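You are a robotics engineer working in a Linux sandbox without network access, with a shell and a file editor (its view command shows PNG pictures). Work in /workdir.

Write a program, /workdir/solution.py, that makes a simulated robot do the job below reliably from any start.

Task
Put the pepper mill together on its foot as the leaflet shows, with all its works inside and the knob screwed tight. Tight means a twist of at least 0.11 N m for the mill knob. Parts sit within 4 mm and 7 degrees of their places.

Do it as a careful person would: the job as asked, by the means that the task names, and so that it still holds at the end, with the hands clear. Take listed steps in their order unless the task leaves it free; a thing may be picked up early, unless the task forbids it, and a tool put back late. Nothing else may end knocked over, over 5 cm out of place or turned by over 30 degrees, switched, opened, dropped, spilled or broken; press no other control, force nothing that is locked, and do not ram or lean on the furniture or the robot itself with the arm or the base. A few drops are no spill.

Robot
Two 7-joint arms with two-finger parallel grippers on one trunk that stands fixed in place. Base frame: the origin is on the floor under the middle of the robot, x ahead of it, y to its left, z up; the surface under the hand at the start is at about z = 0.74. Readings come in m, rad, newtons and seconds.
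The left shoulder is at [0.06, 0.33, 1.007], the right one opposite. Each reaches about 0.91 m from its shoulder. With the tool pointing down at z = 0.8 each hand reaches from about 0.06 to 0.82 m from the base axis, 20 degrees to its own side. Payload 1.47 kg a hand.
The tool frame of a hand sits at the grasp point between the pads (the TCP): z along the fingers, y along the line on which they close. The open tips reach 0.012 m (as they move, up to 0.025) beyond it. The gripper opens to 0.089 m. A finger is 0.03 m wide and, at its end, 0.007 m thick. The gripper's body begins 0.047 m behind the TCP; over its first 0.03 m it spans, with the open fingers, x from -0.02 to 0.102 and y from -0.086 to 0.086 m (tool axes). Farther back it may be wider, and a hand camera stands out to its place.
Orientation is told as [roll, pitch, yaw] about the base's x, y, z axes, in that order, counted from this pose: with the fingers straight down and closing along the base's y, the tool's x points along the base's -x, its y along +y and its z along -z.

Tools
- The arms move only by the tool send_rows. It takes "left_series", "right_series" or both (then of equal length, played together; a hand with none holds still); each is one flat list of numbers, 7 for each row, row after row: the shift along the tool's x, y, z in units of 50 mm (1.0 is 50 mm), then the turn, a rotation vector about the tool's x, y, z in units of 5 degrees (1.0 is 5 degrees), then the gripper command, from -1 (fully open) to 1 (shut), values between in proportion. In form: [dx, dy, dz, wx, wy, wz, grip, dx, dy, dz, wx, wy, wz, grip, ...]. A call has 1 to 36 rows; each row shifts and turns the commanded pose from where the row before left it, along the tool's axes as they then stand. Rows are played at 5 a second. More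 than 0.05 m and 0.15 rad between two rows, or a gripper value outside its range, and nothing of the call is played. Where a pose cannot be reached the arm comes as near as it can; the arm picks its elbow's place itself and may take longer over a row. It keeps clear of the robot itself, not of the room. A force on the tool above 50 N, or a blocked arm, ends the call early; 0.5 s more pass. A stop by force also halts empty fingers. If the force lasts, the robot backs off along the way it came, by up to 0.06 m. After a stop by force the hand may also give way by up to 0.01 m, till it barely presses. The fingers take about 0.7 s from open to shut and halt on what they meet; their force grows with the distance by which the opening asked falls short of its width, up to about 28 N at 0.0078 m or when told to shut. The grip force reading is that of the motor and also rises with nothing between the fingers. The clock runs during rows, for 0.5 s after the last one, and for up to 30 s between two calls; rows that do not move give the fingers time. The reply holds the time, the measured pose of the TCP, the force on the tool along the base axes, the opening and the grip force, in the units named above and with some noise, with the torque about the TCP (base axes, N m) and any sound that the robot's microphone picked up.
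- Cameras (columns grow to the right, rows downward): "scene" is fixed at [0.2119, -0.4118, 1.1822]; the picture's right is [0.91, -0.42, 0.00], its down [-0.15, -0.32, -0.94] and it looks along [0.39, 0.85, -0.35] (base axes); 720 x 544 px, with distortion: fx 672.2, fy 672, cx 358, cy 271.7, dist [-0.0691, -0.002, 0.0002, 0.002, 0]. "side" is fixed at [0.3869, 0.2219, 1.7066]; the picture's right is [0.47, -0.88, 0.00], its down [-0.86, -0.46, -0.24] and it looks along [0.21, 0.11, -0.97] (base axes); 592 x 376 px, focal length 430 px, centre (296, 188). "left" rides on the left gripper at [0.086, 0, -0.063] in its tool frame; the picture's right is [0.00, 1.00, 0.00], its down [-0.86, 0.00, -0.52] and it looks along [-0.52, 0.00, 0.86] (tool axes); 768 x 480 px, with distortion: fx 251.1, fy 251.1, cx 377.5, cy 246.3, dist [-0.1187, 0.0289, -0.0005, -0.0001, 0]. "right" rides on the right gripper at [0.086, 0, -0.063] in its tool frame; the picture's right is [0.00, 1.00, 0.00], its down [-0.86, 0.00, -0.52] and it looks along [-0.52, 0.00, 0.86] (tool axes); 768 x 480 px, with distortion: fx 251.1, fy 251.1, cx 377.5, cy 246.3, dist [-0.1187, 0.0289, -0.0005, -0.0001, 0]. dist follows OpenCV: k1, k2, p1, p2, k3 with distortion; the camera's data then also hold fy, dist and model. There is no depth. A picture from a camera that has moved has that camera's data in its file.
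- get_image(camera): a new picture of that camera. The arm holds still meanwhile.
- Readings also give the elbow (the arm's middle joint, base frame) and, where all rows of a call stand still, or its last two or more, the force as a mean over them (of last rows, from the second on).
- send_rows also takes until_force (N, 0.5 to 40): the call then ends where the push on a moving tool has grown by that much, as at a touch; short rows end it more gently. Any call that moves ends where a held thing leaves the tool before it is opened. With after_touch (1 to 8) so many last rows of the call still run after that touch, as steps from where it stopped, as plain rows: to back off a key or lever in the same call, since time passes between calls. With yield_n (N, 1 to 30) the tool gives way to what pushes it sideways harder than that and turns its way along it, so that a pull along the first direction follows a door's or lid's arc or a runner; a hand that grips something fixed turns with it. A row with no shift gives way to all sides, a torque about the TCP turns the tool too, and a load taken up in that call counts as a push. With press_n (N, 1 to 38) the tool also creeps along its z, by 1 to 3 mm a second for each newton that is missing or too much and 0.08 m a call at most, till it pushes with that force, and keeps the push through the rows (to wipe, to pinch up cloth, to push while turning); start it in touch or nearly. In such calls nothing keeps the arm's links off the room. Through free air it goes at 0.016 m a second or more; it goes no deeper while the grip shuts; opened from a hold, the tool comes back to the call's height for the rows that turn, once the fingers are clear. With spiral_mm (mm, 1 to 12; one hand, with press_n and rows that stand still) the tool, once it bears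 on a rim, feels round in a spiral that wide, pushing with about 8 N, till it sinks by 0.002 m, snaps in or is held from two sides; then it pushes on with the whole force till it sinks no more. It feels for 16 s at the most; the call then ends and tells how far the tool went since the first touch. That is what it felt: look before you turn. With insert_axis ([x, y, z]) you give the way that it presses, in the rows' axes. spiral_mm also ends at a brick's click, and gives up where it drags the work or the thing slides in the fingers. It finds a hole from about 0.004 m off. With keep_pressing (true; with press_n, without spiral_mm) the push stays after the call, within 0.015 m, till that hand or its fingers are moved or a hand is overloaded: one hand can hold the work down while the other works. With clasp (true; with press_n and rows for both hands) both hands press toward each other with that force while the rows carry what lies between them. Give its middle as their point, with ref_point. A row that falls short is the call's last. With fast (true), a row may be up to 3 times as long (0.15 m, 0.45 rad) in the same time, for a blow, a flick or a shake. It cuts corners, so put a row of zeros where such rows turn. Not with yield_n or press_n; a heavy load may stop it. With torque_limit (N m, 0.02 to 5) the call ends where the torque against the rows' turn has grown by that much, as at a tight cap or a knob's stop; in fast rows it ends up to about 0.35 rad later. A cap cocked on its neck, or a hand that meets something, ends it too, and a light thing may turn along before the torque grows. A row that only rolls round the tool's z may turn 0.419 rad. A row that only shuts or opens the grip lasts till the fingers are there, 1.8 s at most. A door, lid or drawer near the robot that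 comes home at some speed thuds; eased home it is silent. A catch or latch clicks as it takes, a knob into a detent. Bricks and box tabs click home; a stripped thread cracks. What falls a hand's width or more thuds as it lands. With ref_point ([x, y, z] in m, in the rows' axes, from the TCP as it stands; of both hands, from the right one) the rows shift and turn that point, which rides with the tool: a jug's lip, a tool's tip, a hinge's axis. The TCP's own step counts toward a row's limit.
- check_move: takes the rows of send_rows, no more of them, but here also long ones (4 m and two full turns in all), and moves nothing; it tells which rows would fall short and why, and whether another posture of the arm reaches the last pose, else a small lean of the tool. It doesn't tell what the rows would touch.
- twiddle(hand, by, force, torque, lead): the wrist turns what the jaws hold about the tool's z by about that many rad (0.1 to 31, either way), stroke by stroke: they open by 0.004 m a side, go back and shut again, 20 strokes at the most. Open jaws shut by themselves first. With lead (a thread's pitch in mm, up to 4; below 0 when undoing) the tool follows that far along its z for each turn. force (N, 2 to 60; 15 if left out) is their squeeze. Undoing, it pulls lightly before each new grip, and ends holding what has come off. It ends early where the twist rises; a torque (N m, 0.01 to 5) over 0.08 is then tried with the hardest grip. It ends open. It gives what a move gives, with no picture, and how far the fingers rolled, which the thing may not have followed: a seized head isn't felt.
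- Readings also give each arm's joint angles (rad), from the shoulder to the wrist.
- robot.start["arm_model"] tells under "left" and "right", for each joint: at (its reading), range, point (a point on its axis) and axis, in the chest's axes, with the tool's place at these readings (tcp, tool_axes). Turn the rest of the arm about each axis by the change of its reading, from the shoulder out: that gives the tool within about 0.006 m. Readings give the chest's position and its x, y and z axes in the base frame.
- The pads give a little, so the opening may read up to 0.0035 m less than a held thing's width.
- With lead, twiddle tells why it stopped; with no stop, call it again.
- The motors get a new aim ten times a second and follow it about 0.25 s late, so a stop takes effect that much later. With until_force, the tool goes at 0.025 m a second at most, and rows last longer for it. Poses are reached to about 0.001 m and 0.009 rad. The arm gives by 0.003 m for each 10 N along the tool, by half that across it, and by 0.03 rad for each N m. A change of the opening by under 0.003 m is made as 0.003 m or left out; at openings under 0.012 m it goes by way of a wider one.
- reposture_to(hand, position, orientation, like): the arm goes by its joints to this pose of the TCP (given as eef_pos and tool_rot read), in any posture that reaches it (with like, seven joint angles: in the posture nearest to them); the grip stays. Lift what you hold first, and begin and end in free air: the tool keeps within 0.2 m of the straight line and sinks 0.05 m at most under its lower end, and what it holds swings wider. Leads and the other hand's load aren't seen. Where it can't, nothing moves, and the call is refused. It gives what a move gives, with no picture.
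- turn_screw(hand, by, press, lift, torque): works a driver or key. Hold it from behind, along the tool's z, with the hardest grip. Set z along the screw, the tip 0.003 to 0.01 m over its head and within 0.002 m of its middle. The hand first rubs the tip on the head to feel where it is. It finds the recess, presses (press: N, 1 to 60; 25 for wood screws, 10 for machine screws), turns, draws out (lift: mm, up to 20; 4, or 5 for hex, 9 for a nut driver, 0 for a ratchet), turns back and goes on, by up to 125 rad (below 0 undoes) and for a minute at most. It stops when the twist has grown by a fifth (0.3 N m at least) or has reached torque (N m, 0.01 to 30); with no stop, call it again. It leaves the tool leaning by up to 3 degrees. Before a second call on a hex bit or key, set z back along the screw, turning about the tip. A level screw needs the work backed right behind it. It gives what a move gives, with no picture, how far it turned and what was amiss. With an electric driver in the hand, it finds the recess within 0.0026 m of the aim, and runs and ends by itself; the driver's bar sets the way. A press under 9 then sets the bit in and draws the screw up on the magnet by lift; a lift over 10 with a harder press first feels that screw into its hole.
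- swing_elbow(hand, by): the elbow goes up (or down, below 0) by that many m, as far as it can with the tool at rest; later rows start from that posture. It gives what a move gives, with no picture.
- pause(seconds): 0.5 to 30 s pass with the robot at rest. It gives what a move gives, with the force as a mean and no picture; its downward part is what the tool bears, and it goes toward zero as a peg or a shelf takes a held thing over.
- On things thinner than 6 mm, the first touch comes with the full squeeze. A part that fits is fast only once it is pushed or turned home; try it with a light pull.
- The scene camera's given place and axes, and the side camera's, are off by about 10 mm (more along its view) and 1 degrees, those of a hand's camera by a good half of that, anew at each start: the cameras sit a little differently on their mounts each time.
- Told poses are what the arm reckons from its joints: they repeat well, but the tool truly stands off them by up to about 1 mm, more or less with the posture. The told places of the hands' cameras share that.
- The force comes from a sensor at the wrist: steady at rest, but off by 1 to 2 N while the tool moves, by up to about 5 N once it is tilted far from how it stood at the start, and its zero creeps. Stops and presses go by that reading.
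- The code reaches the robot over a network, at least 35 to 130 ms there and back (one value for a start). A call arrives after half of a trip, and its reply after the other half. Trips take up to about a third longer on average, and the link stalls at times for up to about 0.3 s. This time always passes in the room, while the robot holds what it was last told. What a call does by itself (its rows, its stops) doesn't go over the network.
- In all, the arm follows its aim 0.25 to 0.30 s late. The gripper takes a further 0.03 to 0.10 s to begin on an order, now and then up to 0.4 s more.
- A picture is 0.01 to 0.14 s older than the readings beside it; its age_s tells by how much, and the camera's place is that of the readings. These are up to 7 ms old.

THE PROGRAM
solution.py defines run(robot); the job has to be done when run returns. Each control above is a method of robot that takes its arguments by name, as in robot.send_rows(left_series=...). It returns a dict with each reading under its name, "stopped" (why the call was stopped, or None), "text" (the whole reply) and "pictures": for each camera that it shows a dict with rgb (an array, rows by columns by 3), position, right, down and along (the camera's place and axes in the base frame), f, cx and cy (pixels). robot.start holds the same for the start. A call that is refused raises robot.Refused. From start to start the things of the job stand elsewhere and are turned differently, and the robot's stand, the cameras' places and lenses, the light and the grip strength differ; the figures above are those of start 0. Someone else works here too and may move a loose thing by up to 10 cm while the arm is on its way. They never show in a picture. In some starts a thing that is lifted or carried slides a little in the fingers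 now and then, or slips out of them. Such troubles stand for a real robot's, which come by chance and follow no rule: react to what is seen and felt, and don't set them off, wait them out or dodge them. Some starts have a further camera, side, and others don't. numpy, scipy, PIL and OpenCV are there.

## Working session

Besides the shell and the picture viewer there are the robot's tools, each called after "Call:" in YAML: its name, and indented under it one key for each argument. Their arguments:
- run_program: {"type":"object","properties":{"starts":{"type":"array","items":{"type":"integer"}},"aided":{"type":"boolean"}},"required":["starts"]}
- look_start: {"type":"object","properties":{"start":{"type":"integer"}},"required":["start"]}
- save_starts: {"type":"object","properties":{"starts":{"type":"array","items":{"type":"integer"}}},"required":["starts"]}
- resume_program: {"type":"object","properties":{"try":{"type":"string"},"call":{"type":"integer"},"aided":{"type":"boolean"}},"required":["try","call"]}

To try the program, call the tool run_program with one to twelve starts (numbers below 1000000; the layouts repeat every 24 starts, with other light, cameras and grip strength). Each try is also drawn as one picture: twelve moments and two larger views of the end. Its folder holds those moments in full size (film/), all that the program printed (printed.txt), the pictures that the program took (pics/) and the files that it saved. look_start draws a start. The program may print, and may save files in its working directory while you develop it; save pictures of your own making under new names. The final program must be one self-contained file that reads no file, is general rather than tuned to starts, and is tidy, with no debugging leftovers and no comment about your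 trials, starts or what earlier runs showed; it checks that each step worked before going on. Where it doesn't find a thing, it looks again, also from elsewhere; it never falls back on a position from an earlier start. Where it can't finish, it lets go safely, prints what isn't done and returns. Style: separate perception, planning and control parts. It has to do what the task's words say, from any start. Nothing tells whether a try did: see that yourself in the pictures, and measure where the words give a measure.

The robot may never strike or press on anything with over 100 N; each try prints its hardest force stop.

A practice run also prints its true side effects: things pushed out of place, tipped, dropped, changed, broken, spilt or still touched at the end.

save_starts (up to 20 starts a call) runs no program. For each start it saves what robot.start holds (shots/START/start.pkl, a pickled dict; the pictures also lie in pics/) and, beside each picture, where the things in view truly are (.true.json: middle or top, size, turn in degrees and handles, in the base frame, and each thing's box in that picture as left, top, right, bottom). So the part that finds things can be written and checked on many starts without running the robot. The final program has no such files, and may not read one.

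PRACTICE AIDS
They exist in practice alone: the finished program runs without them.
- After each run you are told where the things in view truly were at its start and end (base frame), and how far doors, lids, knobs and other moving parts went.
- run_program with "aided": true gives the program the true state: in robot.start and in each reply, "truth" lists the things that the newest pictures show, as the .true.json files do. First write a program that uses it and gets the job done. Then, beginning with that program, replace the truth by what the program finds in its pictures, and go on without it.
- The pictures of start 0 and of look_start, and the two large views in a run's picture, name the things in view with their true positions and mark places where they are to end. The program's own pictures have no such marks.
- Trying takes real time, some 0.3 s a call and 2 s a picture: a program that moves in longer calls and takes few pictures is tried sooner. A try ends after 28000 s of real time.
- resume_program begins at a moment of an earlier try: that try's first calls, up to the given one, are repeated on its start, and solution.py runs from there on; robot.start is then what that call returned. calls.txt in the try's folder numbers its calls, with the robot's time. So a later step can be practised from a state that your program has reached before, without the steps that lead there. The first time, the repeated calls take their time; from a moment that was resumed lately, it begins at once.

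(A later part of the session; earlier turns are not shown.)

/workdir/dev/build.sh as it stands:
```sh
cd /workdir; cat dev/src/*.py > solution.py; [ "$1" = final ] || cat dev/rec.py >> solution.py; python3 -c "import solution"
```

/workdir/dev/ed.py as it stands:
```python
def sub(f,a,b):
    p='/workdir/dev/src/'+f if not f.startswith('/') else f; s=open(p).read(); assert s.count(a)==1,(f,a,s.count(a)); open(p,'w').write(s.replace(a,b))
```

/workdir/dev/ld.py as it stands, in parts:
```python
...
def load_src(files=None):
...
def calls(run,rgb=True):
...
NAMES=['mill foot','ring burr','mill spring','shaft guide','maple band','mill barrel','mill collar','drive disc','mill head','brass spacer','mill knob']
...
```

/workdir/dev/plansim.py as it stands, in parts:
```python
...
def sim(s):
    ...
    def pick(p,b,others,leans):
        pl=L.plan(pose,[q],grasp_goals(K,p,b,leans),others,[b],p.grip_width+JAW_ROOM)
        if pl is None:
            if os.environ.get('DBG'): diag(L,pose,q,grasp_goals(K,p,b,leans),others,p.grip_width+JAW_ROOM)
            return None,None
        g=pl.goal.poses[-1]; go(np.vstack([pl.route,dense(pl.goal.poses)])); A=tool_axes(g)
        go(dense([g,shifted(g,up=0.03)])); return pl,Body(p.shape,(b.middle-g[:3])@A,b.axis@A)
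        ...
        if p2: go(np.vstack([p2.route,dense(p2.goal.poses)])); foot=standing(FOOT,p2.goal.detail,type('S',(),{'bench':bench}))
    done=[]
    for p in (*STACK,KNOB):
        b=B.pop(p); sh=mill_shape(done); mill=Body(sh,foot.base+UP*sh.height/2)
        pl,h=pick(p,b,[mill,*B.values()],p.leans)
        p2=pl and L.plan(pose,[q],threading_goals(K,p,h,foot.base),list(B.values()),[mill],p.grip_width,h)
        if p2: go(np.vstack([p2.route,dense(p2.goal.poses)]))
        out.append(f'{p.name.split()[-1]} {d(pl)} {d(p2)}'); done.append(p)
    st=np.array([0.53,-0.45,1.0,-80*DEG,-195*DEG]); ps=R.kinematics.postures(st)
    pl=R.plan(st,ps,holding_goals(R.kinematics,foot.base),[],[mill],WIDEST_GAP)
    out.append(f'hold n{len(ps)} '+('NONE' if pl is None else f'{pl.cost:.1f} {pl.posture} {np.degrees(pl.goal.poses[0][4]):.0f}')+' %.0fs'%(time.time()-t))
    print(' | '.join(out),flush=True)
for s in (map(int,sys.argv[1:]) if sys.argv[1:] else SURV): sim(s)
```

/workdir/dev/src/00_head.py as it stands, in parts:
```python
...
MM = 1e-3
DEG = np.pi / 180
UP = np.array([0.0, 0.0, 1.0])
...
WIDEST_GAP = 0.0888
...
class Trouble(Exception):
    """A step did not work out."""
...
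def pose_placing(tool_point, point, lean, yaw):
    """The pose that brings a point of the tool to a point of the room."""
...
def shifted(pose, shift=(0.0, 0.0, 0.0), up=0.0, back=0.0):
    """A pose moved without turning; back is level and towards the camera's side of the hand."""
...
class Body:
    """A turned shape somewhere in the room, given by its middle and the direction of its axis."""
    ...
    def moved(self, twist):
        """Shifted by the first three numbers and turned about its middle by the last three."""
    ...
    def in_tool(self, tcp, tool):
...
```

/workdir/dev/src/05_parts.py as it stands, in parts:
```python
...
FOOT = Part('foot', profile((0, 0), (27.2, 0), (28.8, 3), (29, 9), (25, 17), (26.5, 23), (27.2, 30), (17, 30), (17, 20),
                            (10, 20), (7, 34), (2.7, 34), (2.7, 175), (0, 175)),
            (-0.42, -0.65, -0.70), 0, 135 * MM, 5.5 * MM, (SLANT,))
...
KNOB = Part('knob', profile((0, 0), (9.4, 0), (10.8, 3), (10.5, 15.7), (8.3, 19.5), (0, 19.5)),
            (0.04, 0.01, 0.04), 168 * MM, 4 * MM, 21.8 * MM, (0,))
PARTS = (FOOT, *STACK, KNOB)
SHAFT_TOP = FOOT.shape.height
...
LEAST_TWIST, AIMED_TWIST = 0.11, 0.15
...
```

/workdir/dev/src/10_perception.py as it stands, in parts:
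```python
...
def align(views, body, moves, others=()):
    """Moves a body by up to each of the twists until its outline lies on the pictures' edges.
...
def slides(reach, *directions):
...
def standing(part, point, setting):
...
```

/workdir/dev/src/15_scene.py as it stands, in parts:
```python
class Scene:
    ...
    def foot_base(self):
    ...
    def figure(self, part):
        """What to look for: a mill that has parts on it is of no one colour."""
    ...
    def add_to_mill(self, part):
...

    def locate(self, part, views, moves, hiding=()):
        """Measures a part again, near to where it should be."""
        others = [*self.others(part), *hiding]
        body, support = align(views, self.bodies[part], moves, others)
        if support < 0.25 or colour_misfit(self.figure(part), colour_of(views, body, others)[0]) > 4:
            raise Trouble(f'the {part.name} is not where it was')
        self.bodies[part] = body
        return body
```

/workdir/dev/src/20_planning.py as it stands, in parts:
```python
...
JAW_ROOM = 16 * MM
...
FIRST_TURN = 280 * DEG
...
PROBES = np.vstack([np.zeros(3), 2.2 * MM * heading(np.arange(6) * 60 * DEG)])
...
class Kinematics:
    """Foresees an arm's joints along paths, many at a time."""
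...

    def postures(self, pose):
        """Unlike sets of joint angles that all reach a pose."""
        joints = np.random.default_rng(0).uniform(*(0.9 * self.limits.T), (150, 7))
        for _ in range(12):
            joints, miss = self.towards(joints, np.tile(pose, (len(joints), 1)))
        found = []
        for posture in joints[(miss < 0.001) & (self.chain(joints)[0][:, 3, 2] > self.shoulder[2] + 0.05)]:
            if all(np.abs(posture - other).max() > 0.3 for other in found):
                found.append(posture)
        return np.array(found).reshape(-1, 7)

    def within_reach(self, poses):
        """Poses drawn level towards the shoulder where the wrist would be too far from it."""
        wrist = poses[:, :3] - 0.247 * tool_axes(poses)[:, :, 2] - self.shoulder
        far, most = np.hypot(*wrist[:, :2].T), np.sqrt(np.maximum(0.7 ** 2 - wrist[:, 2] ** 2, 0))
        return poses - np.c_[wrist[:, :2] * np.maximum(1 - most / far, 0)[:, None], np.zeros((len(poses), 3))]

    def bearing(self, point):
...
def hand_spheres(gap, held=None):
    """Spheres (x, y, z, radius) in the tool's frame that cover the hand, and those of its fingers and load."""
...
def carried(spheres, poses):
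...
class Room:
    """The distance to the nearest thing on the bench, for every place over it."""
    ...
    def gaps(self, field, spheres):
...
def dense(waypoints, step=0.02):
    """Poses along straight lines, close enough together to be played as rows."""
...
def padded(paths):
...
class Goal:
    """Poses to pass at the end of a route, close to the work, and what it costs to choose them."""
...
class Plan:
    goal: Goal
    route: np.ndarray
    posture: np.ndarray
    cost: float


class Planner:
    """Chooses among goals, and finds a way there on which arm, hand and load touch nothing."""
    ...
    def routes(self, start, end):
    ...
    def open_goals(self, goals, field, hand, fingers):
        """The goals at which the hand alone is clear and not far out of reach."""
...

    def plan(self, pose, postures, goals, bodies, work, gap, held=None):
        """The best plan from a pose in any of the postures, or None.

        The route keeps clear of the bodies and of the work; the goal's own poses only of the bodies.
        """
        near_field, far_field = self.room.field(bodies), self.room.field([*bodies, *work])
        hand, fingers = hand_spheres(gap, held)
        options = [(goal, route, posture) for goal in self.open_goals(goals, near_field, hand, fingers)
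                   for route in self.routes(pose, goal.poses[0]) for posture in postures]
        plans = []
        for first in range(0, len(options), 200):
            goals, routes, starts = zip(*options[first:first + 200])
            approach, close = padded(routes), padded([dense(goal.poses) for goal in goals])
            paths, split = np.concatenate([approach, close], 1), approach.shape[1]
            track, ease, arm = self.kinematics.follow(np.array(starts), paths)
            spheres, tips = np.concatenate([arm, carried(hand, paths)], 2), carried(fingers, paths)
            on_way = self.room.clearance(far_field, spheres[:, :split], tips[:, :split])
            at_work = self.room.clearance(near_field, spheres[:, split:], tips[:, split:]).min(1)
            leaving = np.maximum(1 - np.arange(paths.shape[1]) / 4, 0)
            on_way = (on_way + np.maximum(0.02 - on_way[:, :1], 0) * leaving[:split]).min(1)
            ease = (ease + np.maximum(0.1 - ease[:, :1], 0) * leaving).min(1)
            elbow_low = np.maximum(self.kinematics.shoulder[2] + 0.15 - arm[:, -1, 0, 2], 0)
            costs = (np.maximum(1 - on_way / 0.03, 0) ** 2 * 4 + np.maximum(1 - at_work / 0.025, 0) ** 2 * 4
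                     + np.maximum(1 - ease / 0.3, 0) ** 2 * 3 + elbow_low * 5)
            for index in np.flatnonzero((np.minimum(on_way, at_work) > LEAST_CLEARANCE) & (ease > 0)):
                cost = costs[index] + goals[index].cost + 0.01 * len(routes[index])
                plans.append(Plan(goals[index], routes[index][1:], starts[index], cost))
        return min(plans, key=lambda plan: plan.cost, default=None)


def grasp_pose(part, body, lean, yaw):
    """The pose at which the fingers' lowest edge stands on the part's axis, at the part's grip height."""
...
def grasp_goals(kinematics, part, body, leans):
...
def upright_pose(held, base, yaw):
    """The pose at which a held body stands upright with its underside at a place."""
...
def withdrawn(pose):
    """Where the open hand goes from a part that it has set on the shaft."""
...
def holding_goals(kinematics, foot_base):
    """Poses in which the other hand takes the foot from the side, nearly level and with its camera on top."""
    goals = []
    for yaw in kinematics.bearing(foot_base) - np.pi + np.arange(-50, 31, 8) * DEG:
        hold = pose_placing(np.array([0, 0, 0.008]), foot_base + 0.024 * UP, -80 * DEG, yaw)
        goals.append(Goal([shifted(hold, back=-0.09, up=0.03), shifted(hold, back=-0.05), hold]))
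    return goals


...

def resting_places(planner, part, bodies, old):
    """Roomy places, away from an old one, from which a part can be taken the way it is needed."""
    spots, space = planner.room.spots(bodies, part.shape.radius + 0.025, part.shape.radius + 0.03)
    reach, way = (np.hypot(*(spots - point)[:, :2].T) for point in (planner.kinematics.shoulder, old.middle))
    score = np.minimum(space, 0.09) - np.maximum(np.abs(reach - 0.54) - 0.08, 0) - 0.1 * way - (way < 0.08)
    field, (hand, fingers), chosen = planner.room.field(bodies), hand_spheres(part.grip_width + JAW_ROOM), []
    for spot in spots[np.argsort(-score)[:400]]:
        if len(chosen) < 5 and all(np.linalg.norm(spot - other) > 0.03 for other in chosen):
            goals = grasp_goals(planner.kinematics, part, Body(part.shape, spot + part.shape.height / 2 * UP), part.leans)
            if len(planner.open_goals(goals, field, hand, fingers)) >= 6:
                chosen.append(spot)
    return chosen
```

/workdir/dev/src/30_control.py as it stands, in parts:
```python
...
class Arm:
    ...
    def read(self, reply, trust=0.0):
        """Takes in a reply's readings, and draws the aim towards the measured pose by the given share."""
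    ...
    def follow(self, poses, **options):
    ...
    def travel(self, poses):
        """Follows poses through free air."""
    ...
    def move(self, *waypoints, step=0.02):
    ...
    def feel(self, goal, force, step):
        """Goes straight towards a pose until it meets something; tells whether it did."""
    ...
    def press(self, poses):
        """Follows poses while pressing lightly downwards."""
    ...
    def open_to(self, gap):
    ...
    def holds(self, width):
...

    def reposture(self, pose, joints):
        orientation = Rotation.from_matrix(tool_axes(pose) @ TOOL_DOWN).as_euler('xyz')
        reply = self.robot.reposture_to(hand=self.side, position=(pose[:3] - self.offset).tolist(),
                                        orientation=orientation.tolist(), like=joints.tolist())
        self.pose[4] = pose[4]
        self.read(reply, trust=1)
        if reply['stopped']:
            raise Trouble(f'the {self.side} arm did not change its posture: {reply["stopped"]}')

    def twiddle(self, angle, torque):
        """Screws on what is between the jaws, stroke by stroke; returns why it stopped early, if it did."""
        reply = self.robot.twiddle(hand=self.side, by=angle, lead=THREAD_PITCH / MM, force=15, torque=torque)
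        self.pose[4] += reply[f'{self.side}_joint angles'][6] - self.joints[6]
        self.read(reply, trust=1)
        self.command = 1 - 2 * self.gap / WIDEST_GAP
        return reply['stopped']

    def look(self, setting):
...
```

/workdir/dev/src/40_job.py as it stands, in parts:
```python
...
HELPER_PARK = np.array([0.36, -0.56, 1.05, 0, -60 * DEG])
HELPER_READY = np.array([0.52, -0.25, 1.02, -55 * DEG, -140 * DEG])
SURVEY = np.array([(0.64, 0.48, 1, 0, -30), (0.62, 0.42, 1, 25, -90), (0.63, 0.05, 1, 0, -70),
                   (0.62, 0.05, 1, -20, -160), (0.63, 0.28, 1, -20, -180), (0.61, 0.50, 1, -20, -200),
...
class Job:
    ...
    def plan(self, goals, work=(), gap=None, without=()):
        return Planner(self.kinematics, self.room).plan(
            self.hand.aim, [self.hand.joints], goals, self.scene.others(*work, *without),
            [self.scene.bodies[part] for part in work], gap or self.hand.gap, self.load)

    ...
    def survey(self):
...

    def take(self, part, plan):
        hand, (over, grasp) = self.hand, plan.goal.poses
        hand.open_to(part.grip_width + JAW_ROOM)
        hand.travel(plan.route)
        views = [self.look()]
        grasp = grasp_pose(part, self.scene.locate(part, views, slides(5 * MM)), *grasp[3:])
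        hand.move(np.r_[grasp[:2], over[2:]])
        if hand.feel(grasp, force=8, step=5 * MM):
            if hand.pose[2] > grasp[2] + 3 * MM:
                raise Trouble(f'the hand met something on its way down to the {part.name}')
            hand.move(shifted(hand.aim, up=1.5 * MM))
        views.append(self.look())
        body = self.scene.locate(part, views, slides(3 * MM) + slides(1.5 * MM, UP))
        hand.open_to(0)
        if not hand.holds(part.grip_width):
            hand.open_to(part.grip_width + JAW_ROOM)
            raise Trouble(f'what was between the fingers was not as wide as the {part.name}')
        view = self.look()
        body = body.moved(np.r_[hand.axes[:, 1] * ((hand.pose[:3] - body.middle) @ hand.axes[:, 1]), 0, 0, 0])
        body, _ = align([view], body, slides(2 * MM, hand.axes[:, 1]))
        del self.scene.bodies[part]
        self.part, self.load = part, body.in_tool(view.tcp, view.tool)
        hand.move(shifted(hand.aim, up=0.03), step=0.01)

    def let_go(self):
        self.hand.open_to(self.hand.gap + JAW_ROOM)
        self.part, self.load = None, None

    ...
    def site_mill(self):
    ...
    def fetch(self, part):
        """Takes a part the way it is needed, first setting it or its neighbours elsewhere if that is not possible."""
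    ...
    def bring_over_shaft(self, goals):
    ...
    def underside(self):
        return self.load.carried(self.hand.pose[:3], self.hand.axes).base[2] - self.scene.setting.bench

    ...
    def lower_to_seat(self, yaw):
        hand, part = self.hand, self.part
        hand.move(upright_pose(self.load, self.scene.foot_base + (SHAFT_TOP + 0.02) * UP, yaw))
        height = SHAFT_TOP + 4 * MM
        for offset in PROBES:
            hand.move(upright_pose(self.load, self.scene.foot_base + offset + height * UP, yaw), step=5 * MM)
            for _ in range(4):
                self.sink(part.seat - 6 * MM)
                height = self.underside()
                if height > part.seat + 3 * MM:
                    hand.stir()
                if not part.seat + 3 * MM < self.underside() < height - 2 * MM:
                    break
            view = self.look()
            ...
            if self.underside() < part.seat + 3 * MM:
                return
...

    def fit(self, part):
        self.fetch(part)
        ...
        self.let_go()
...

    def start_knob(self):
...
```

```bash
cd /workdir; cat > dev/hold4.py <<'E'
import sys; sys.path.insert(0,'/workdir/dev')
from ld import *
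load_src(['00','05','10','20'])
C=calls('018_start0',False); K=Kinematics(C[0][2],'right')
q0=np.array(C[1][2]['right_joint angles']); print(q0, C[1][2]['right_eef_pos'])
park=np.array([0.36, -0.56, 1.05, 0, -60 * DEG])
sites=[np.array([x,y,0.74]) for x,y in [(0.52,0.0),(0.52,0.28),(0.6,0.1),(0.66,0.12)]]
for st in ([0.55,-0.25,1.0,-80,-90],[0.6,-0.3,1.0,-80,-100],[0.6,-0.25,1.0,-60,-100],[0.6,-0.35,1.0,-80,-115],None):
  if st: st=np.array(st)*[1,1,1,DEG,DEG]; tr,e,arm=K.follow(q0,dense([park,st])[None]); q=tr[0,-1]; print(st,e.min(),q,arm[0,-1,0,:3])
  else: st,q=park,q0
  for site in sites:
    G=[]
    for yaw in K.bearing(site) - np.pi + np.arange(10, 91, 10) * DEG:
        hold = pose_placing(np.array([0, 0, 0.008]), site + 0.024 * UP, -80 * DEG, yaw)
        G.append(Goal([shifted(hold, back=-0.09, up=0.03), shifted(hold, back=-0.05), hold]))
    paths=padded([dense([st,np.r_[g.poses[0][:2],max(g.poses[0][2],0.85),g.poses[0][3:]],*g.poses]) for g in G])
    tr,e,arm=K.follow(q,paths); b=e.min(1).argmax()
    print('    ',np.maximum(e.min(1),-1),tr[b,-1],arm[b,-1,0,:3])
E
python3 dev/hold4.py; python3 - <<'E'
import sys; sys.path.insert(0,'/workdir/dev')
from ld import *
for s in range(0,24,3):
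    T={}
    for f in glob.glob(f'/workdir/shots/{s}/pics/*.true.json'):
        for t in json.load(open(f))['things']:
            if t['name'] not in NAMES: T[t['name']]=(np.round(t.get('centre',t.get('top')),2).tolist(),t.get('size'))
    print(s,T)
E
```

```text
[-0.22 -0.37 -0.36  2.14 -0.13  1.35 -2.63] [0.3592, -0.5604, 1.0511]
[ 0.55 -0.25  1.   -1.4  -1.57] 0.3782554076176499 [-0.14  0.37 -0.23  1.92  1.26  1.77 -2.36] [ 0.21 -0.36  1.26]
     [-1.   -1.   -0.03  0.07  0.17  0.27  0.36  0.44  0.43] [ 0.18  1.04  0.01  1.51  1.25  1.57 -2.57] [ 0.33 -0.28  1.11]
     [-1.    0.04  0.22  0.39  0.56  0.26 -1.   -1.   -1.  ] [ 0.58  1.24  0.16  1.13  1.64  1.06 -2.38] [ 0.3  -0.16  1.05]
     [-1.   -0.    0.13  0.26  0.39  0.52  0.51 -1.   -1.  ] [ 0.29  1.12  0.06  1.35  1.56  1.28 -2.46] [ 0.33 -0.24  1.09]
     [-1.    0.07  0.23  0.38  0.53  0.4  -1.   -1.   -1.  ] [ 0.34  1.19  0.06  1.23  1.73  1.12 -2.42] [ 0.33 -0.23  1.07]
[ 0.6  -0.3   1.   -1.4  -1.75] 0.3782554076176499 [-0.21  0.44 -0.23  1.83  1.35  1.71 -2.31] [ 0.22 -0.38  1.25]
     [-1.   -1.   -0.04  0.07  0.17  0.27  0.36  0.44  0.43] [ 0.17  1.04  0.02  1.51  1.24  1.56 -2.57] [ 0.33 -0.28  1.11]
     [-1.    0.03  0.21  0.39  0.56  0.26 -1.   -1.   -1.  ] [ 0.57  1.24  0.17  1.13  1.63  1.05 -2.38] [ 0.3  -0.16  1.05]
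     [-1.   -0.01  0.12  0.26  0.39  0.53  0.51 -1.   -1.  ] [ 0.29  1.12  0.08  1.35  1.55  1.27 -2.46] [ 0.33 -0.25  1.09]
     [-1.    0.06  0.22  0.38  0.53  0.4  -1.   -1.   -1.  ] [ 0.33  1.19  0.08  1.22  1.72  1.11 -2.43] [ 0.33 -0.23  1.07]
[ 0.6  -0.25  1.   -1.05 -1.75] 0.3782554076176499 [-0.06  0.25 -0.18  1.89  1.13  1.37 -2.12] [ 0.18 -0.35  1.28]
     [-1.   -1.   -0.04  0.06  0.17  0.27  0.37  0.45  0.43] [ 0.12  1.04  0.09  1.51  1.19  1.52 -2.55] [ 0.34 -0.29  1.11]
     [-1.    0.02  0.2   0.38  0.56  0.26 -1.   -1.   -1.  ] [ 0.53  1.25  0.23  1.13  1.58  1.02 -2.39] [ 0.31 -0.17  1.05]
     [-1.   -0.02  0.11  0.25  0.39  0.53  0.51 -1.   -1.  ] [ 0.24  1.13  0.15  1.35  1.5   1.24 -2.46] [ 0.34 -0.25  1.09]
     [-1.    0.05  0.21  0.37  0.53  0.4  -1.   -1.   -1.  ] [ 0.29  1.19  0.15  1.22  1.67  1.08 -2.43] [ 0.34 -0.24  1.07]
[ 0.6  -0.35  1.   -1.4  -2.01] 0.3782554076176499 [-0.23  0.32 -0.29  2.01  1.46  1.57 -2.33] [ 0.19 -0.38  1.27]
     [-1.   -1.   -0.04  0.07  0.17  0.27  0.36  0.44  0.43] [ 0.17  1.04  0.02  1.51  1.24  1.56 -2.57] [ 0.33 -0.28  1.11]
     [-1.    0.03  0.21  0.39  0.52  0.26 -1.   -1.   -1.  ] [ 0.57  1.24  0.17  1.13  1.63  1.06 -2.38] [ 0.3  -0.16  1.05]
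     [-1.   -0.01  0.12  0.26  0.39  0.52  0.51 -1.   -1.  ] [ 0.29  1.12  0.07  1.35  1.55  1.28 -2.46] [ 0.33 -0.24  1.09]
     [-1.    0.07  0.22  0.38  0.53  0.4  -1.   -1.   -1.  ] [ 0.33  1.19  0.07  1.22  1.73  1.12 -2.43] [ 0.33 -0.23  1.07]
     [-1.   -1.   -0.02  0.07  0.17  0.27  0.37  0.38  0.38] [ 0.11  1.04  0.1   1.51  1.19  1.52 -2.55] [ 0.34 -0.29  1.11]
     [-1.    0.02  0.19  0.38  0.38  0.26 -1.   -1.   -1.  ] [ 0.5   1.26  0.29  1.13  1.53  0.99 -2.39] [ 0.31 -0.18  1.05]
     [-1.   -0.01  0.11  0.25  0.38  0.38  0.38 -1.   -1.  ] [ 0.24  1.03  0.18  1.54  1.7   1.1  -2.59] [ 0.33 -0.26  1.11]
     [-1.    0.05  0.2   0.36  0.38  0.38 -1.   -1.   -1.  ] [ 0.25  1.2   0.2   1.22  1.63  1.05 -2.43] [ 0.34 -0.25  1.07]
0 {'cork collar': ([0.58, -0.12, 0.74], [0.088, 0.088, 0.008]), 'clamp knob': ([0.56, -0.28, 0.75], [0.032, 0.032, 0.018]), 'rim pad': ([0.73, -0.13, 0.74], [0.136, 0.136, 0.008]), 'tea light holder': ([0.61, 0.67, 0.75], [0.057, 0.057, 0.019])}
3 {'clamp knob': ([0.56, -0.21, 0.75], [0.032, 0.032, 0.018]), 'clamp ring': ([0.72, -0.32, 0.75], [0.184, 0.184, 0.012]), 'doughnut chuck leaflet': ([0.88, -0.5, 0.89], [0.42, 0.121, 0.295]), 'small tenoned bowl': ([0.6, -0.73, 0.77], [0.112, 0.112, 0.06])}
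6 {'cork collar': ([0.58, -0.12, 0.74], [0.088, 0.088, 0.008]), 'clamp knob': ([0.56, -0.28, 0.75], [0.032, 0.032, 0.018]), 'rim pad': ([0.73, -0.13, 0.74], [0.136, 0.136, 0.008]), 'pepper mill leaflet': ([0.88, 0.25, 0.89], [0.42, 0.121, 0.295])}
9 {'cork collar': ([0.58, -0.12, 0.74], [0.088, 0.088, 0.008]), 'clamp knob': ([0.56, -0.28, 0.75], [0.032, 0.032, 0.018]), 'rim pad': ([0.73, -0.13, 0.74], [0.136, 0.136, 0.008]), 'tea light holder': ([0.61, 0.67, 0.75], [0.057, 0.057, 0.019])}
12 {'cork collar': ([0.58, -0.12, 0.74], [0.088, 0.088, 0.008]), 'clamp knob': ([0.56, -0.28, 0.75], [0.032, 0.032, 0.018]), 'rim pad': ([0.73, -0.13, 0.74], [0.136, 0.136, 0.008]), 'tea light holder': ([0.61, 0.67, 0.75], [0.057, 0.057, 0.019])}
15 {'cork collar': ([0.58, -0.12, 0.74], [0.088, 0.088, 0.008]), 'tea light holder': ([0.61, 0.67, 0.75], [0.057, 0.057, 0.019]), 'clamp knob': ([0.56, -0.21, 0.75], [0.032, 0.032, 0.018])}
18 {'cork collar': ([0.58, -0.07, 0.74], [0.088, 0.088, 0.008]), 'clamp knob': ([0.56, -0.23, 0.75], [0.032, 0.032, 0.018]), 'rim pad': ([0.73, -0.08, 0.74], [0.136, 0.136, 0.008])}
21 {'cork collar': ([0.58, -0.12, 0.74], [0.088, 0.088, 0.008]), 'clamp knob': ([0.56, -0.21, 0.75], [0.032, 0.032, 0.018])}
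```

```bash
cd /workdir; grep -v "plan\|locate" runs/018_start0/out.txt | head -75 | cut -c1-150
```

```text
[15] take foot
[24]   load [36.9  0.4 61.4] gap 5.7
[27]   felt left [ 538.1  221.1  897.9   38.1 -207.7] short 4.48 F [-0.8  0.1 -0.3]
[29] take ring burr
[38]   load [16.8  0.7 26.2] gap 31.6
[46]   sunk to seat + 10.28 at [530.8 225.5]
[47]   pressed [ 527.2  223.8  800.    37.9 -347.5] [-1.2  1.   1. ]
[51] take spring
[60]   load [13.4  1.  25.1] gap 13.5
[68]   sunk to seat + -0.66 at [528.  224.3]
[72] take shaft guide
[82]   load [14.3 -0.1 19.3] gap 30.5
[87]   sunk to seat + 126.45 at [529.5 223.2]
[88]   pressed [ 529.1  223.9  907.    37.9 -117.7] [ 0.5  0.  -0.5]
[90]   sunk to seat + 2.45 at [529.  223.4]
[94] take maple band
[103]   load [14.9  0.8 15.3] gap 56.4
[111]   sunk to seat + 8.53 at [530.2 223. ]
[112]   pressed [529.1 220.9 797.6  38.4 -88.3] [-1.1  1.   1.2]
[116] take barrel
[126]   load [21.5  0.8 28. ] gap 47.5
[134]   sunk to seat + 2.31 at [528.5 221.8]
[138] take collar
[147]   load [14.7  1.8 22. ] gap 50.8
[154]   sunk to seat + 3.65 at [529.3 222.6]
[155]   pressed [ 529.8  220.4  878.9   37.9 -287.6] [-2.1  2.4  3.5]
[159] take drive disc
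[168]   load [-0.5  0.5 22. ] gap 27.5
[173]   sunk to seat + 54.08 at [529.3 220.9]
[174]   pressed [ 530.1  221.1  941.3   -0.2 -237.6] [0.3 1.5 2.8]
[178]   sunk to seat + 52.67 at [528.8 221.7]
[179]   pressed [ 529.3  221.3  904.5   -0.2 -238.1] [-0.5  1.5 -0.1]
[181]   sunk to seat + 1.07 at [528.3 221.8]
[185] take head
[194]   load [2.5 0.7 6.4] gap 55.6
[201]   sunk to seat + 2.1 at [528.  221.8]
[205] take brass spacer
[214]   load [ 0.7  0.8 22.4] gap 20.0
[219]   sunk to seat + 14.76 at [529.2 221.7]
[220]   pressed [ 529.3  223.3  926.2   -0.1 -257.9] [-1.7  1.4  2.6]
[224] take knob
[233]   load [ 1.   0.9 16.6] gap 21.9
[239]   felt left [530.6 219.9 942.7   0.2 -58.2] short 8.4 F [-1.   0.8  0.6]
[240]   pressed [ 529.3  221.2  941.2    0.5 -180. ] [-1.7  0.7  2.9]
[241]   pressed [ 531.4  221.4  940.9    0.6 -338. ] [-0.2  1.2  2.8]
[245] TROUBLE the right hand cannot reach the foot
[260] Traceback (most recent call last):
  File "solution.py", line 1367, in run
    try: _run(REC)
         ~~~~^^^^^
  File "solution.py", line 1309, in run
    return job.work()
           ~~~~~~~~^^
  File "solution.py", line 1300, in work
    self.start_knob()
    ~~~~~~~~~~~~~~~^^
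  File "solution.py", line 1242, in start_knob
    self.fetch(KNOB)
    ~~~~~~~~~~^^^^^^
  File "solution.py", line 1172, in fetch
    goals = grasp_goals(self.kinematics, part, self.scene.bodies[part], leans)
                                               ~~~~~~~~~~~~~~~~~^^^^^^
KeyError: Part(name='knob', shape=<<run_path>.Lathe object at 0x7fe515e34d70>, colour=(0.04, 0.01, 0.04), seat=0.168, grip_height=0.004, grip_width=0.

[260] cpu 22.73 calls 260
```

```bash
cd /workdir; python3 - <<'E'
import sys; sys.path.insert(0,'/workdir/dev')
from ld import *
C=calls('018_start0',False)
for i in (132,135):
    for j in range(i,i+4):
        if C[j][0]=='get_image':
            t=C[j][2].get('truth'); print(j,type(t)); print(str(t)[:900]); break
print(C[241][2]['text'][:1500]); print([ (i,C[i][2].get('left_mean force'),C[i][2]['left_contact_force']) for i in (241,242,243)])
E
```

```text
135 <class 'list'>
[{'name': 'mill foot', 'centre': [0.527, 0.223, 0.827], 'size': [0.058, 0.058, 0.175], 'yaw': -54.0, 'tilt': 0, 'foot_top_z': [0.74, 0.915]}, {'name': 'ring burr', 'centre': [0.527, 0.223, 0.769], 'size': [0.032, 0.032, 0.018], 'yaw': -122.0, 'tilt': 0, 'foot_top_z': [0.76, 0.778]}, {'name': 'mill spring', 'centre': [0.526, 0.222, 0.782], 'size': [0.014, 0.014, 0.016], 'yaw': -47.0, 'tilt': 0, 'foot_top_z': [0.774, 0.79]}, {'name': 'shaft guide', 'centre': [0.527, 0.223, 0.794], 'size': [0.031, 0.031, 0.009], 'yaw': -164.0, 'tilt': 0, 'foot_top_z': [0.79, 0.799]}, {'name': 'maple band', 'centre': [0.528, 0.222, 0.776], 'size': [0.057, 0.057, 0.012], 'yaw': -38.0, 'tilt': 0, 'foot_top_z': [0.77, 0.782]}, {'name': 'mill barrel', 'centre': [0.528, 0.222, 0.817], 'size': [0.055, 0.055, 0.07], 'yaw': -127.0, 'tilt': 0, 'foot_top_z': [0.782, 0.852]}, {'name': 'mill collar', 'centre':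 [0.635, 0
135 <class 'list'>
[{'name': 'mill foot', 'centre': [0.527, 0.223, 0.827], 'size': [0.058, 0.058, 0.175], 'yaw': -54.0, 'tilt': 0, 'foot_top_z': [0.74, 0.915]}, {'name': 'ring burr', 'centre': [0.527, 0.223, 0.769], 'size': [0.032, 0.032, 0.018], 'yaw': -122.0, 'tilt': 0, 'foot_top_z': [0.76, 0.778]}, {'name': 'mill spring', 'centre': [0.526, 0.222, 0.782], 'size': [0.014, 0.014, 0.016], 'yaw': -47.0, 'tilt': 0, 'foot_top_z': [0.774, 0.79]}, {'name': 'shaft guide', 'centre': [0.527, 0.223, 0.794], 'size': [0.031, 0.031, 0.009], 'yaw': -164.0, 'tilt': 0, 'foot_top_z': [0.79, 0.799]}, {'name': 'maple band', 'centre': [0.528, 0.222, 0.776], 'size': [0.057, 0.057, 0.012], 'yaw': -38.0, 'tilt': 0, 'foot_top_z': [0.77, 0.782]}, {'name': 'mill barrel', 'centre': [0.528, 0.222, 0.817], 'size': [0.055, 0.055, 0.07], 'yaw': -127.0, 'tilt': 0, 'foot_top_z': [0.782, 0.852]}, {'name': 'mill collar', 'centre': [0.635, 0
t: 556.0
left_eef_pos: [0.5306, 0.2213, 0.9408]
left_tool_rot: [-0.005, -0.01, 0.384]
left_contact_force: [0.1, 1.1, 2.7]
left_mean force: [-0.19, 1.24, 2.82]
left_wrist_torque: [-0.12, -0.16, 0.01]
left_finger_gap: 0.0219
left_gripper_force: 27.8
left_joint angles: [-1.822, -0.14, 2.009, 2.046, 0.148, 1.028, -2.642]
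left_elbow: [0.122, 0.281, 1.294]
right_eef_pos: [0.3592, -0.5603, 1.0511]
right_tool_rot: [0.0, 0.004, -1.045]
right_contact_force: [0.0, 0.2, 0.1]
right_mean force: [0.05, 0.18, 0.3]
right_wrist_torque: [-0.05, 0.0, 0.0]
right_finger_gap: 0.0888
right_gripper_force: 0.0
right_joint angles: [-0.218, -0.37, -0.367, 2.14, -0.131, 1.354, -2.628]
right_elbow: [-0.003, -0.335, 1.2982]
left joints allow a turn about the tool's z of: [0.349, -6.283]
chest position: [-0.0002, 0.0, 1.007]
chest axes: [[1.0, 0.0, 0.0], [0.0, 1.0, 0.0], [0.0, 0.0, 1.0]]
[(241, [-0.19, 1.24, 2.82], [0.1, 1.1, 2.7]), (242, [-0.98, 0.68, -3.5], [-0.8, 0.8, -3.5]), (243, [-0.97, 1.0, -1.37], [-0.9, 0.9, -0.6])]
```

```bash
cd /workdir; python3 - <<'E'
import sys; sys.path.insert(0,'dev')
from ed import sub
sub('20_planning.py','''    """Poses in which the other hand takes the foot from the side, nearly level and with its camera on top."""
    goals = []
    for yaw in kinematics.bearing(foot_base) - np.pi + np.arange(-50, 31, 8) * DEG:
        hold = pose_placing(np.array([0, 0, 0.008]), foot_base + 0.024 * UP, -80 * DEG, yaw)
        goals.append(Goal([shifted(hold, back=-0.09, up=0.03), shifted(hold, back=-0.05), hold]))
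    return goals
''','''    """Poses in which the other hand takes the foot from the side, its body over the bench, its camera off the head."""
    goals = []
    for yaw in kinematics.bearing(foot_base) - np.pi + np.arange(25, 86, 6) * DEG:
        hold = shifted(np.r_[foot_base, -68 * DEG, yaw], up=29 * MM, back=-13 * MM)
        goals.append(Goal([shifted(hold, back=-0.08, up=0.04), shifted(hold, back=-0.05, up=0.01), hold]))
    return goals
''')
sub('20_planning.py','''def resting_places(''','''def tightening_goals(kinematics, foot_base):
    """Grasps of the knob that has just been started, at the yaws that leave the wrist room both ways."""
    knob = Body(KNOB.shape, foot_base + (SHAFT_TOP - 1.5 * MM + KNOB.shape.height / 2) * UP)
    return grasp_goals(kinematics, KNOB, knob, KNOB.leans)[10:26]


def resting_places(''')
s=open('dev/src/20_planning.py').read()
a=s.index('    def postures(self, pose):'); b=s.index('    def within_reach(')
s=s[:a]+s[b:]
s=s.replace('''    route: np.ndarray
    posture: np.ndarray
''','''    route: np.ndarray
''').replace('''    def plan(self, pose, postures, goals, bodies, work, gap, held=None):
        """The best plan from a pose in any of the postures, or None.''','''    def plan(self, pose, joints, goals, bodies, work, gap, held=None):
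        """The best plan from a pose and its joint angles, or None.''').replace('''        options = [(goal, route, posture) for goal in self.open_goals(goals, near_field, hand, fingers)
                   for route in self.routes(pose, goal.poses[0]) for posture in postures]''','''        options = [(goal, route) for goal in self.open_goals(goals, near_field, hand, fingers)
                   for route in self.routes(pose, goal.poses[0])]''').replace('goals, routes, starts = zip','goals, routes = zip').replace('self.kinematics.follow(np.array(starts), paths)','self.kinematics.follow(joints, paths)').replace('routes[index][1:], starts[index], cost','routes[index][1:], cost')
open('dev/src/20_planning.py','w').write(s)
s=open('dev/src/30_control.py').read()
a=s.index('    def reposture('); b=s.index('    def twiddle(')
open('dev/src/30_control.py','w').write(s[:a]+s[b:])
sub('15_scene.py','''        body, support = align(views, self.bodies[part], moves, others)
''','''        body, support = align(views, self.bodies[part], moves, others)
''')
sub('15_scene.py','''    def locate(self''','''    def forget_height(self, part):
        """Puts a part back on the bench's height: what was measured in one posture of the arm is off in another."""
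        body = self.bodies[part]
        self.bodies[part] = standing(self.figure(part), body.middle, self.setting)

    def locate(self''')
s=open('dev/src/40_job.py').read()
s=s.replace("HELPER_READY = np.array([0.52, -0.25, 1.02, -55 * DEG, -140 * DEG])\n","").replace('[self.hand.joints]','self.hand.joints')
a=s.index('    def take(self'); b=s.index('    def let_go(')
s=s[:a]+'''    def take(self, part, plan):
        hand, (over, grasp) = self.hand, plan.goal.poses
        hand.open_to(part.grip_width + JAW_ROOM)
        hand.travel(plan.route)
        views = [self.look()]
        grasp = grasp_pose(part, self.scene.locate(part, views, slides(5 * MM)), *grasp[3:])
        hand.move(np.r_[grasp[:2], over[2:]])
        if hand.feel(shifted(grasp, up=0.01), force=8, step=5 * MM):
            raise Trouble(f'the hand met something on its way down to the {part.name}')
        views.append(self.look())
        body = self.scene.locate(part, views, slides(3 * MM, *np.eye(3)))
        if hand.feel(grasp_pose(part, body, *grasp[3:]), force=8, step=3 * MM):
            hand.move(shifted(hand.aim, up=1.5 * MM))
        hand.open_to(0)
        if not hand.holds(part.grip_width):
            hand.open_to(part.grip_width + JAW_ROOM)
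            raise Trouble(f'what was between the fingers was not as wide as the {part.name}')
        view = self.look()
        body = body.moved(np.r_[hand.axes[:, 1] * ((hand.pose[:3] - body.middle) @ hand.axes[:, 1]), 0, 0, 0])
        body, _ = align([view], body, slides(2 * MM, hand.axes[:, 1]))
        del self.scene.bodies[part]
        self.part, self.load = part, body.in_tool(view.tcp, view.tool)
        hand.move(shifted(hand.aim, up=0.03), step=0.01)

'''+s[b:]
s=s.replace('''        view = self.look()
        self.scene.locate(FOOT, [view], slides(5 * MM), [self.load.carried(view.tcp, view.tool)])
        return plan''','''        view = self.look()
        self.scene.forget_height(FOOT)
        self.scene.locate(FOOT, [view], slides(5 * MM) + slides(3 * MM, UP), [self.load.carried(view.tcp, view.tool)])
        return plan''').replace('.base[2] - self.scene.setting.bench','.base[2] - self.scene.foot_base[2]').replace('part.seat + 3 * MM','part.seat + SEATED').replace("SURVEY = np","SEATED = 3.5 * MM\nSURVEY = np")
a=s.index('    def fit(self')
s=s[:a]+'''    def start_knob(self, yaw):
        """Sets the knob on the shaft and gives it a first turn, until the mill's weight hangs on it."""
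        hand = self.hand
        hand.move(upright_pose(self.load, self.scene.foot_base + (SHAFT_TOP + 0.02) * UP, yaw))
        for offset in PROBES:
            hand.move(upright_pose(self.load, self.scene.foot_base + offset + (SHAFT_TOP + 4 * MM) * UP, yaw))
            unloaded = hand.force[2]
            hand.feel(shifted(hand.aim, up=-0.01), force=3, step=MM)
            base = self.load.carried(hand.aim[:3], hand.aim_axes).base
            turning = [upright_pose(self.load, base, angle) for angle in np.linspace(yaw, yaw - FIRST_TURN, 40)]
            for poses in (turning[1:18], turning[18:]):
                hand.press([np.r_[pose[:2], hand.aim[2], pose[3:]] for pose in poses])
            hand.move(shifted(hand.aim, up=3 * MM), step=MM)
            if hand.force[2] < unloaded - 1.5:
                return hand.move(shifted(hand.aim, up=-2.5 * MM), step=MM)
            hand.move(shifted(hand.aim, up=3 * MM))
        raise Trouble('the knob does not take the thread')

    def fit(self, part):
        if self.part is not part:
            self.fetch(part)
        if part is KNOB:
            self.start_knob(self.bring_over_shaft(knob_goals))
        else:
            self.lower_to_seat(self.bring_over_shaft(threading_goals))
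        self.let_go()
        self.hand.move(withdrawn(self.hand.aim))
        self.scene.add_to_mill(part)
        self.scene.locate(FOOT, [self.look()], slides(4 * MM))

    def hold_foot(self):
        """Takes the foot with the other hand, and returns that hand's way in."""
        helper, goals = self.helper, holding_goals(self.helper_kinematics, self.scene.foot_base)
        plan = Planner(self.helper_kinematics, self.room).plan(helper.aim, helper.joints, goals, [],
                                                               [self.scene.bodies[FOOT]], WIDEST_GAP)
        if not plan:
            raise Trouble('the right hand cannot reach the foot')
        helper.travel(plan.route)
        for pose in plan.goal.poses[1:]:
            if helper.feel(pose, force=6, step=5 * MM):
                raise Trouble('the right hand met something on its way to the foot')
        helper.open_to(0)
        return plan.goal.poses

    def tighten_knob(self):
        hand = self.hand
        plan = self.plan(tightening_goals(self.kinematics, self.scene.foot_base), [FOOT])
        if not plan:
            raise Trouble('the hand cannot get at the knob')
        hand.travel(plan.route)
        way_in = self.hold_foot()
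        planned = self.scene.foot_base
        self.scene.locate(FOOT, [self.look()], slides(5 * MM) + slides(3 * MM, UP))
        over, grasp = (shifted(pose, self.scene.foot_base - planned) for pose in plan.goal.poses)
        hand.move(over)
        hand.feel(grasp, force=6, step=5 * MM)
        for _ in range(4):
            stop = hand.twiddle(31, AIMED_TWIST)
            if stop:
                break
        hand.open_to(KNOB.grip_width + JAW_ROOM)
        hand.move(withdrawn(hand.aim))
        self.helper.open_to(WIDEST_GAP)
        self.helper.move(*way_in[::-1], step=0.01)
        self.look()

    def work(self):
        self.survey()
        if not self.scene.fitted and not self.part:
            self.site_mill()
        for part in PARTS[1 + len(self.scene.fitted):]:
            self.fit(part)
        self.tighten_knob()


def run(robot):
    job = Job(robot)
    job.helper.move(HELPER_PARK, step=0.03)
    for _ in range(3):
        try:
            return job.work()
        except Trouble as trouble:
            print(trouble)
            if job.part and not job.hand.holds(job.part.grip_width):
                job.let_go()
            if KNOB in job.scene.fitted:
                return
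'''
open('dev/src/40_job.py','w').write(s)
sub('/workdir/dev/plansim.py',"L.plan(pose,[q],grasp","L.plan(pose,q,grasp")
s=open('dev/plansim.py').read().replace('[q],','q,')
a=s.index("    st=np.array([0.53"); b=s.index("    print(' | '")
s=s[:a]+'''    st=np.array([0.36, -0.56, 1.05, 0, -60 * DEG]); qr=np.array(last['right_joint angles']); qr=R.kinematics.follow(np.array(C[0][2]['right_joint angles']),dense([np.r_[C[0][2]['right_eef_pos'],0,0],st])[None])[0][0,-1]
    pl=R.plan(st,qr,holding_goals(R.kinematics,foot.base),[],[mill],WIDEST_GAP)
    out.append(f'hold '+('NONE' if pl is None else f'{pl.cost:.1f} {np.degrees(pl.goal.poses[0][4]):.0f}')+' %.0fs'%(time.time()-t))
'''+s[b:]
open('dev/plansim.py','w').write(s)
E
sh dev/build.sh; python3 dev/plansim.py | awk -F'|' '{print $1, $NF}'
```

```text
0 foot [0.51 0.34] -> [0.53 0.22] 1.5s   hold 1.3 -99 8s
3 foot [0.62 0.53] -> [0.52 0.21] 1.3s   hold NONE 8s
4 foot [0.62 0.5 ] -> [0.52 0.2 ] 1.7s   hold 1.2 -100 10s
5 foot [0.58 0.42] -> [0.53 0.3 ] 1.4s   hold 1.5 -102 8s
6 foot [0.61 0.29] -> [0.54 0.3 ] 1.5s   hold 1.6 -90 9s
7 foot [0.62 0.12] -> None 1.5s   hold 2.9 -116 7s
8 foot [0.69 0.23] -> [0.53 0.14] 1.4s   hold 1.2 -98 8s
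9 foot [0.68 0.12] -> [0.58 0.26] 1.4s   hold 3.9 -116 8s
10 foot [0.7  0.11] -> [0.58 0.18] 1.5s   hold 1.3 -110 8s
11 foot [0.52 0.3 ] -> None 1.3s   hold 1.5 -101 8s
12 foot [0.74 0.14] -> [0.52 0.31] 1.6s   hold 4.1 -104 9s
13 foot [0.68 0.5 ] -> [0.53 0.3 ] 1.1s   hold 1.5 -102 8s
```

```bash
cd /workdir; cat > dev/hold5.py <<'E'
import sys; sys.path.insert(0,'/workdir/dev')
from ld import *
load_src(['00','05','10','20'])
W=pickle.load(open('/workdir/dev/world13.pkl','rb'))
ims=[]
for s,site in ((3,(0.52,0.21)),(9,(0.58,0.26)),(12,(0.52,0.31)),(0,(0.53,0.22))):
    bench,top,H,mid=W[s]; C=calls(f'013_start{s}',False); room=Room(bench,top,H); K=Kinematics(C[0][2],'right'); P=Planner(K,room)
    im=cv2.applyColorMap(np.clip(H/0.15*255,0,255).astype(np.uint8),cv2.COLORMAP_VIRIDIS); im[~top&(H==0)]=0
    ims.append(cv2.resize(im[::-1,::-1],None,fx=2.5,fy=2.5,interpolation=cv2.INTER_NEAREST))
    if s==0: continue
    st=np.array([0.36, -0.56, 1.05, 0, -60 * DEG]); q=K.follow(np.array(C[0][2]['right_joint angles']),dense([np.r_[C[0][2]['right_eef_pos'],0,0],st])[None])[0][0,-1]
    hand,fing=hand_spheres(WIDEST_GAP); print(s,q)
    for g in holding_goals(K,np.r_[site,bench])[1::2]:
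        path=np.vstack([list(P.routes(st,g.poses[0]))[2],dense(g.poses)])[None]; tr,e,arm=K.follow(q,path)
        gh=room.gaps(room.fixed,carried(hand,path[0])); ga=room.gaps(room.fixed,arm[0])
        print('  ',round(np.degrees(g.poses[0][4])),'hand %.3f'%gh.min(),np.unravel_index(gh.argmin(),gh.shape),'arm %.3f'%ga.min(),np.unravel_index(ga.argmin(),ga.shape),'ease %.2f'%e.min(),e.argmin(),len(path[0]))
cv2.imwrite('pics/a.png',np.vstack([np.hstack(ims[:2]),np.hstack(ims[2:])]))
E
python3 dev/hold5.py | sed 's/np.int64//g'
```

```text
3 [-0.83 -0.35  0.14  2.15  0.05  1.34  3.05]
   -99 hand 0.069 ((45), (8)) arm 0.021 ((45), (2)) ease -125.83 29 49
   -87 hand 0.037 ((45), (8)) arm 0.031 ((45), (2)) ease -121.03 31 49
   -75 hand 0.038 ((46), (8)) arm 0.052 ((44), (2)) ease -121.25 38 50
   -63 hand 0.032 ((45), (8)) arm 0.040 ((48), (9)) ease -127.60 38 50
   -51 hand 0.026 ((45), (8)) arm 0.022 ((47), (9)) ease -138.39 43 51
9 [-0.07 -0.39 -0.48  2.14 -0.18  1.36 -2.58]
   -100 hand 0.066 ((48), (8)) arm 0.089 ((44), (2)) ease 0.35 51 52
   -88 hand 0.059 ((49), (8)) arm 0.073 ((49), (9)) ease 0.43 1 53
   -76 hand 0.042 ((45), (8)) arm 0.042 ((49), (9)) ease 0.35 52 53
   -64 hand 0.033 ((46), (8)) arm 0.019 ((49), (9)) ease -10.91 53 54
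   -52 hand 0.047 ((45), (8)) arm -0.058 ((47), (9)) ease -111.56 51 54
12 [-0.27 -0.36 -0.32  2.14 -0.12  1.34 -2.64]
   -95 hand 0.003 ((10), (16)) arm 0.039 ((15), (2)) ease 0.25 53 54
   -83 hand 0.000 ((9), (16)) arm 0.034 ((15), (2)) ease 0.36 1 54
   -71 hand -0.001 ((9), (16)) arm 0.032 ((15), (2)) ease 0.34 54 55
   -59 hand -0.002 ((9), (16)) arm 0.031 ((14), (2)) ease -12.56 54 55
   -47 hand -0.001 ((13), (9)) arm 0.031 ((14), (2)) ease -187.81 52 56
```

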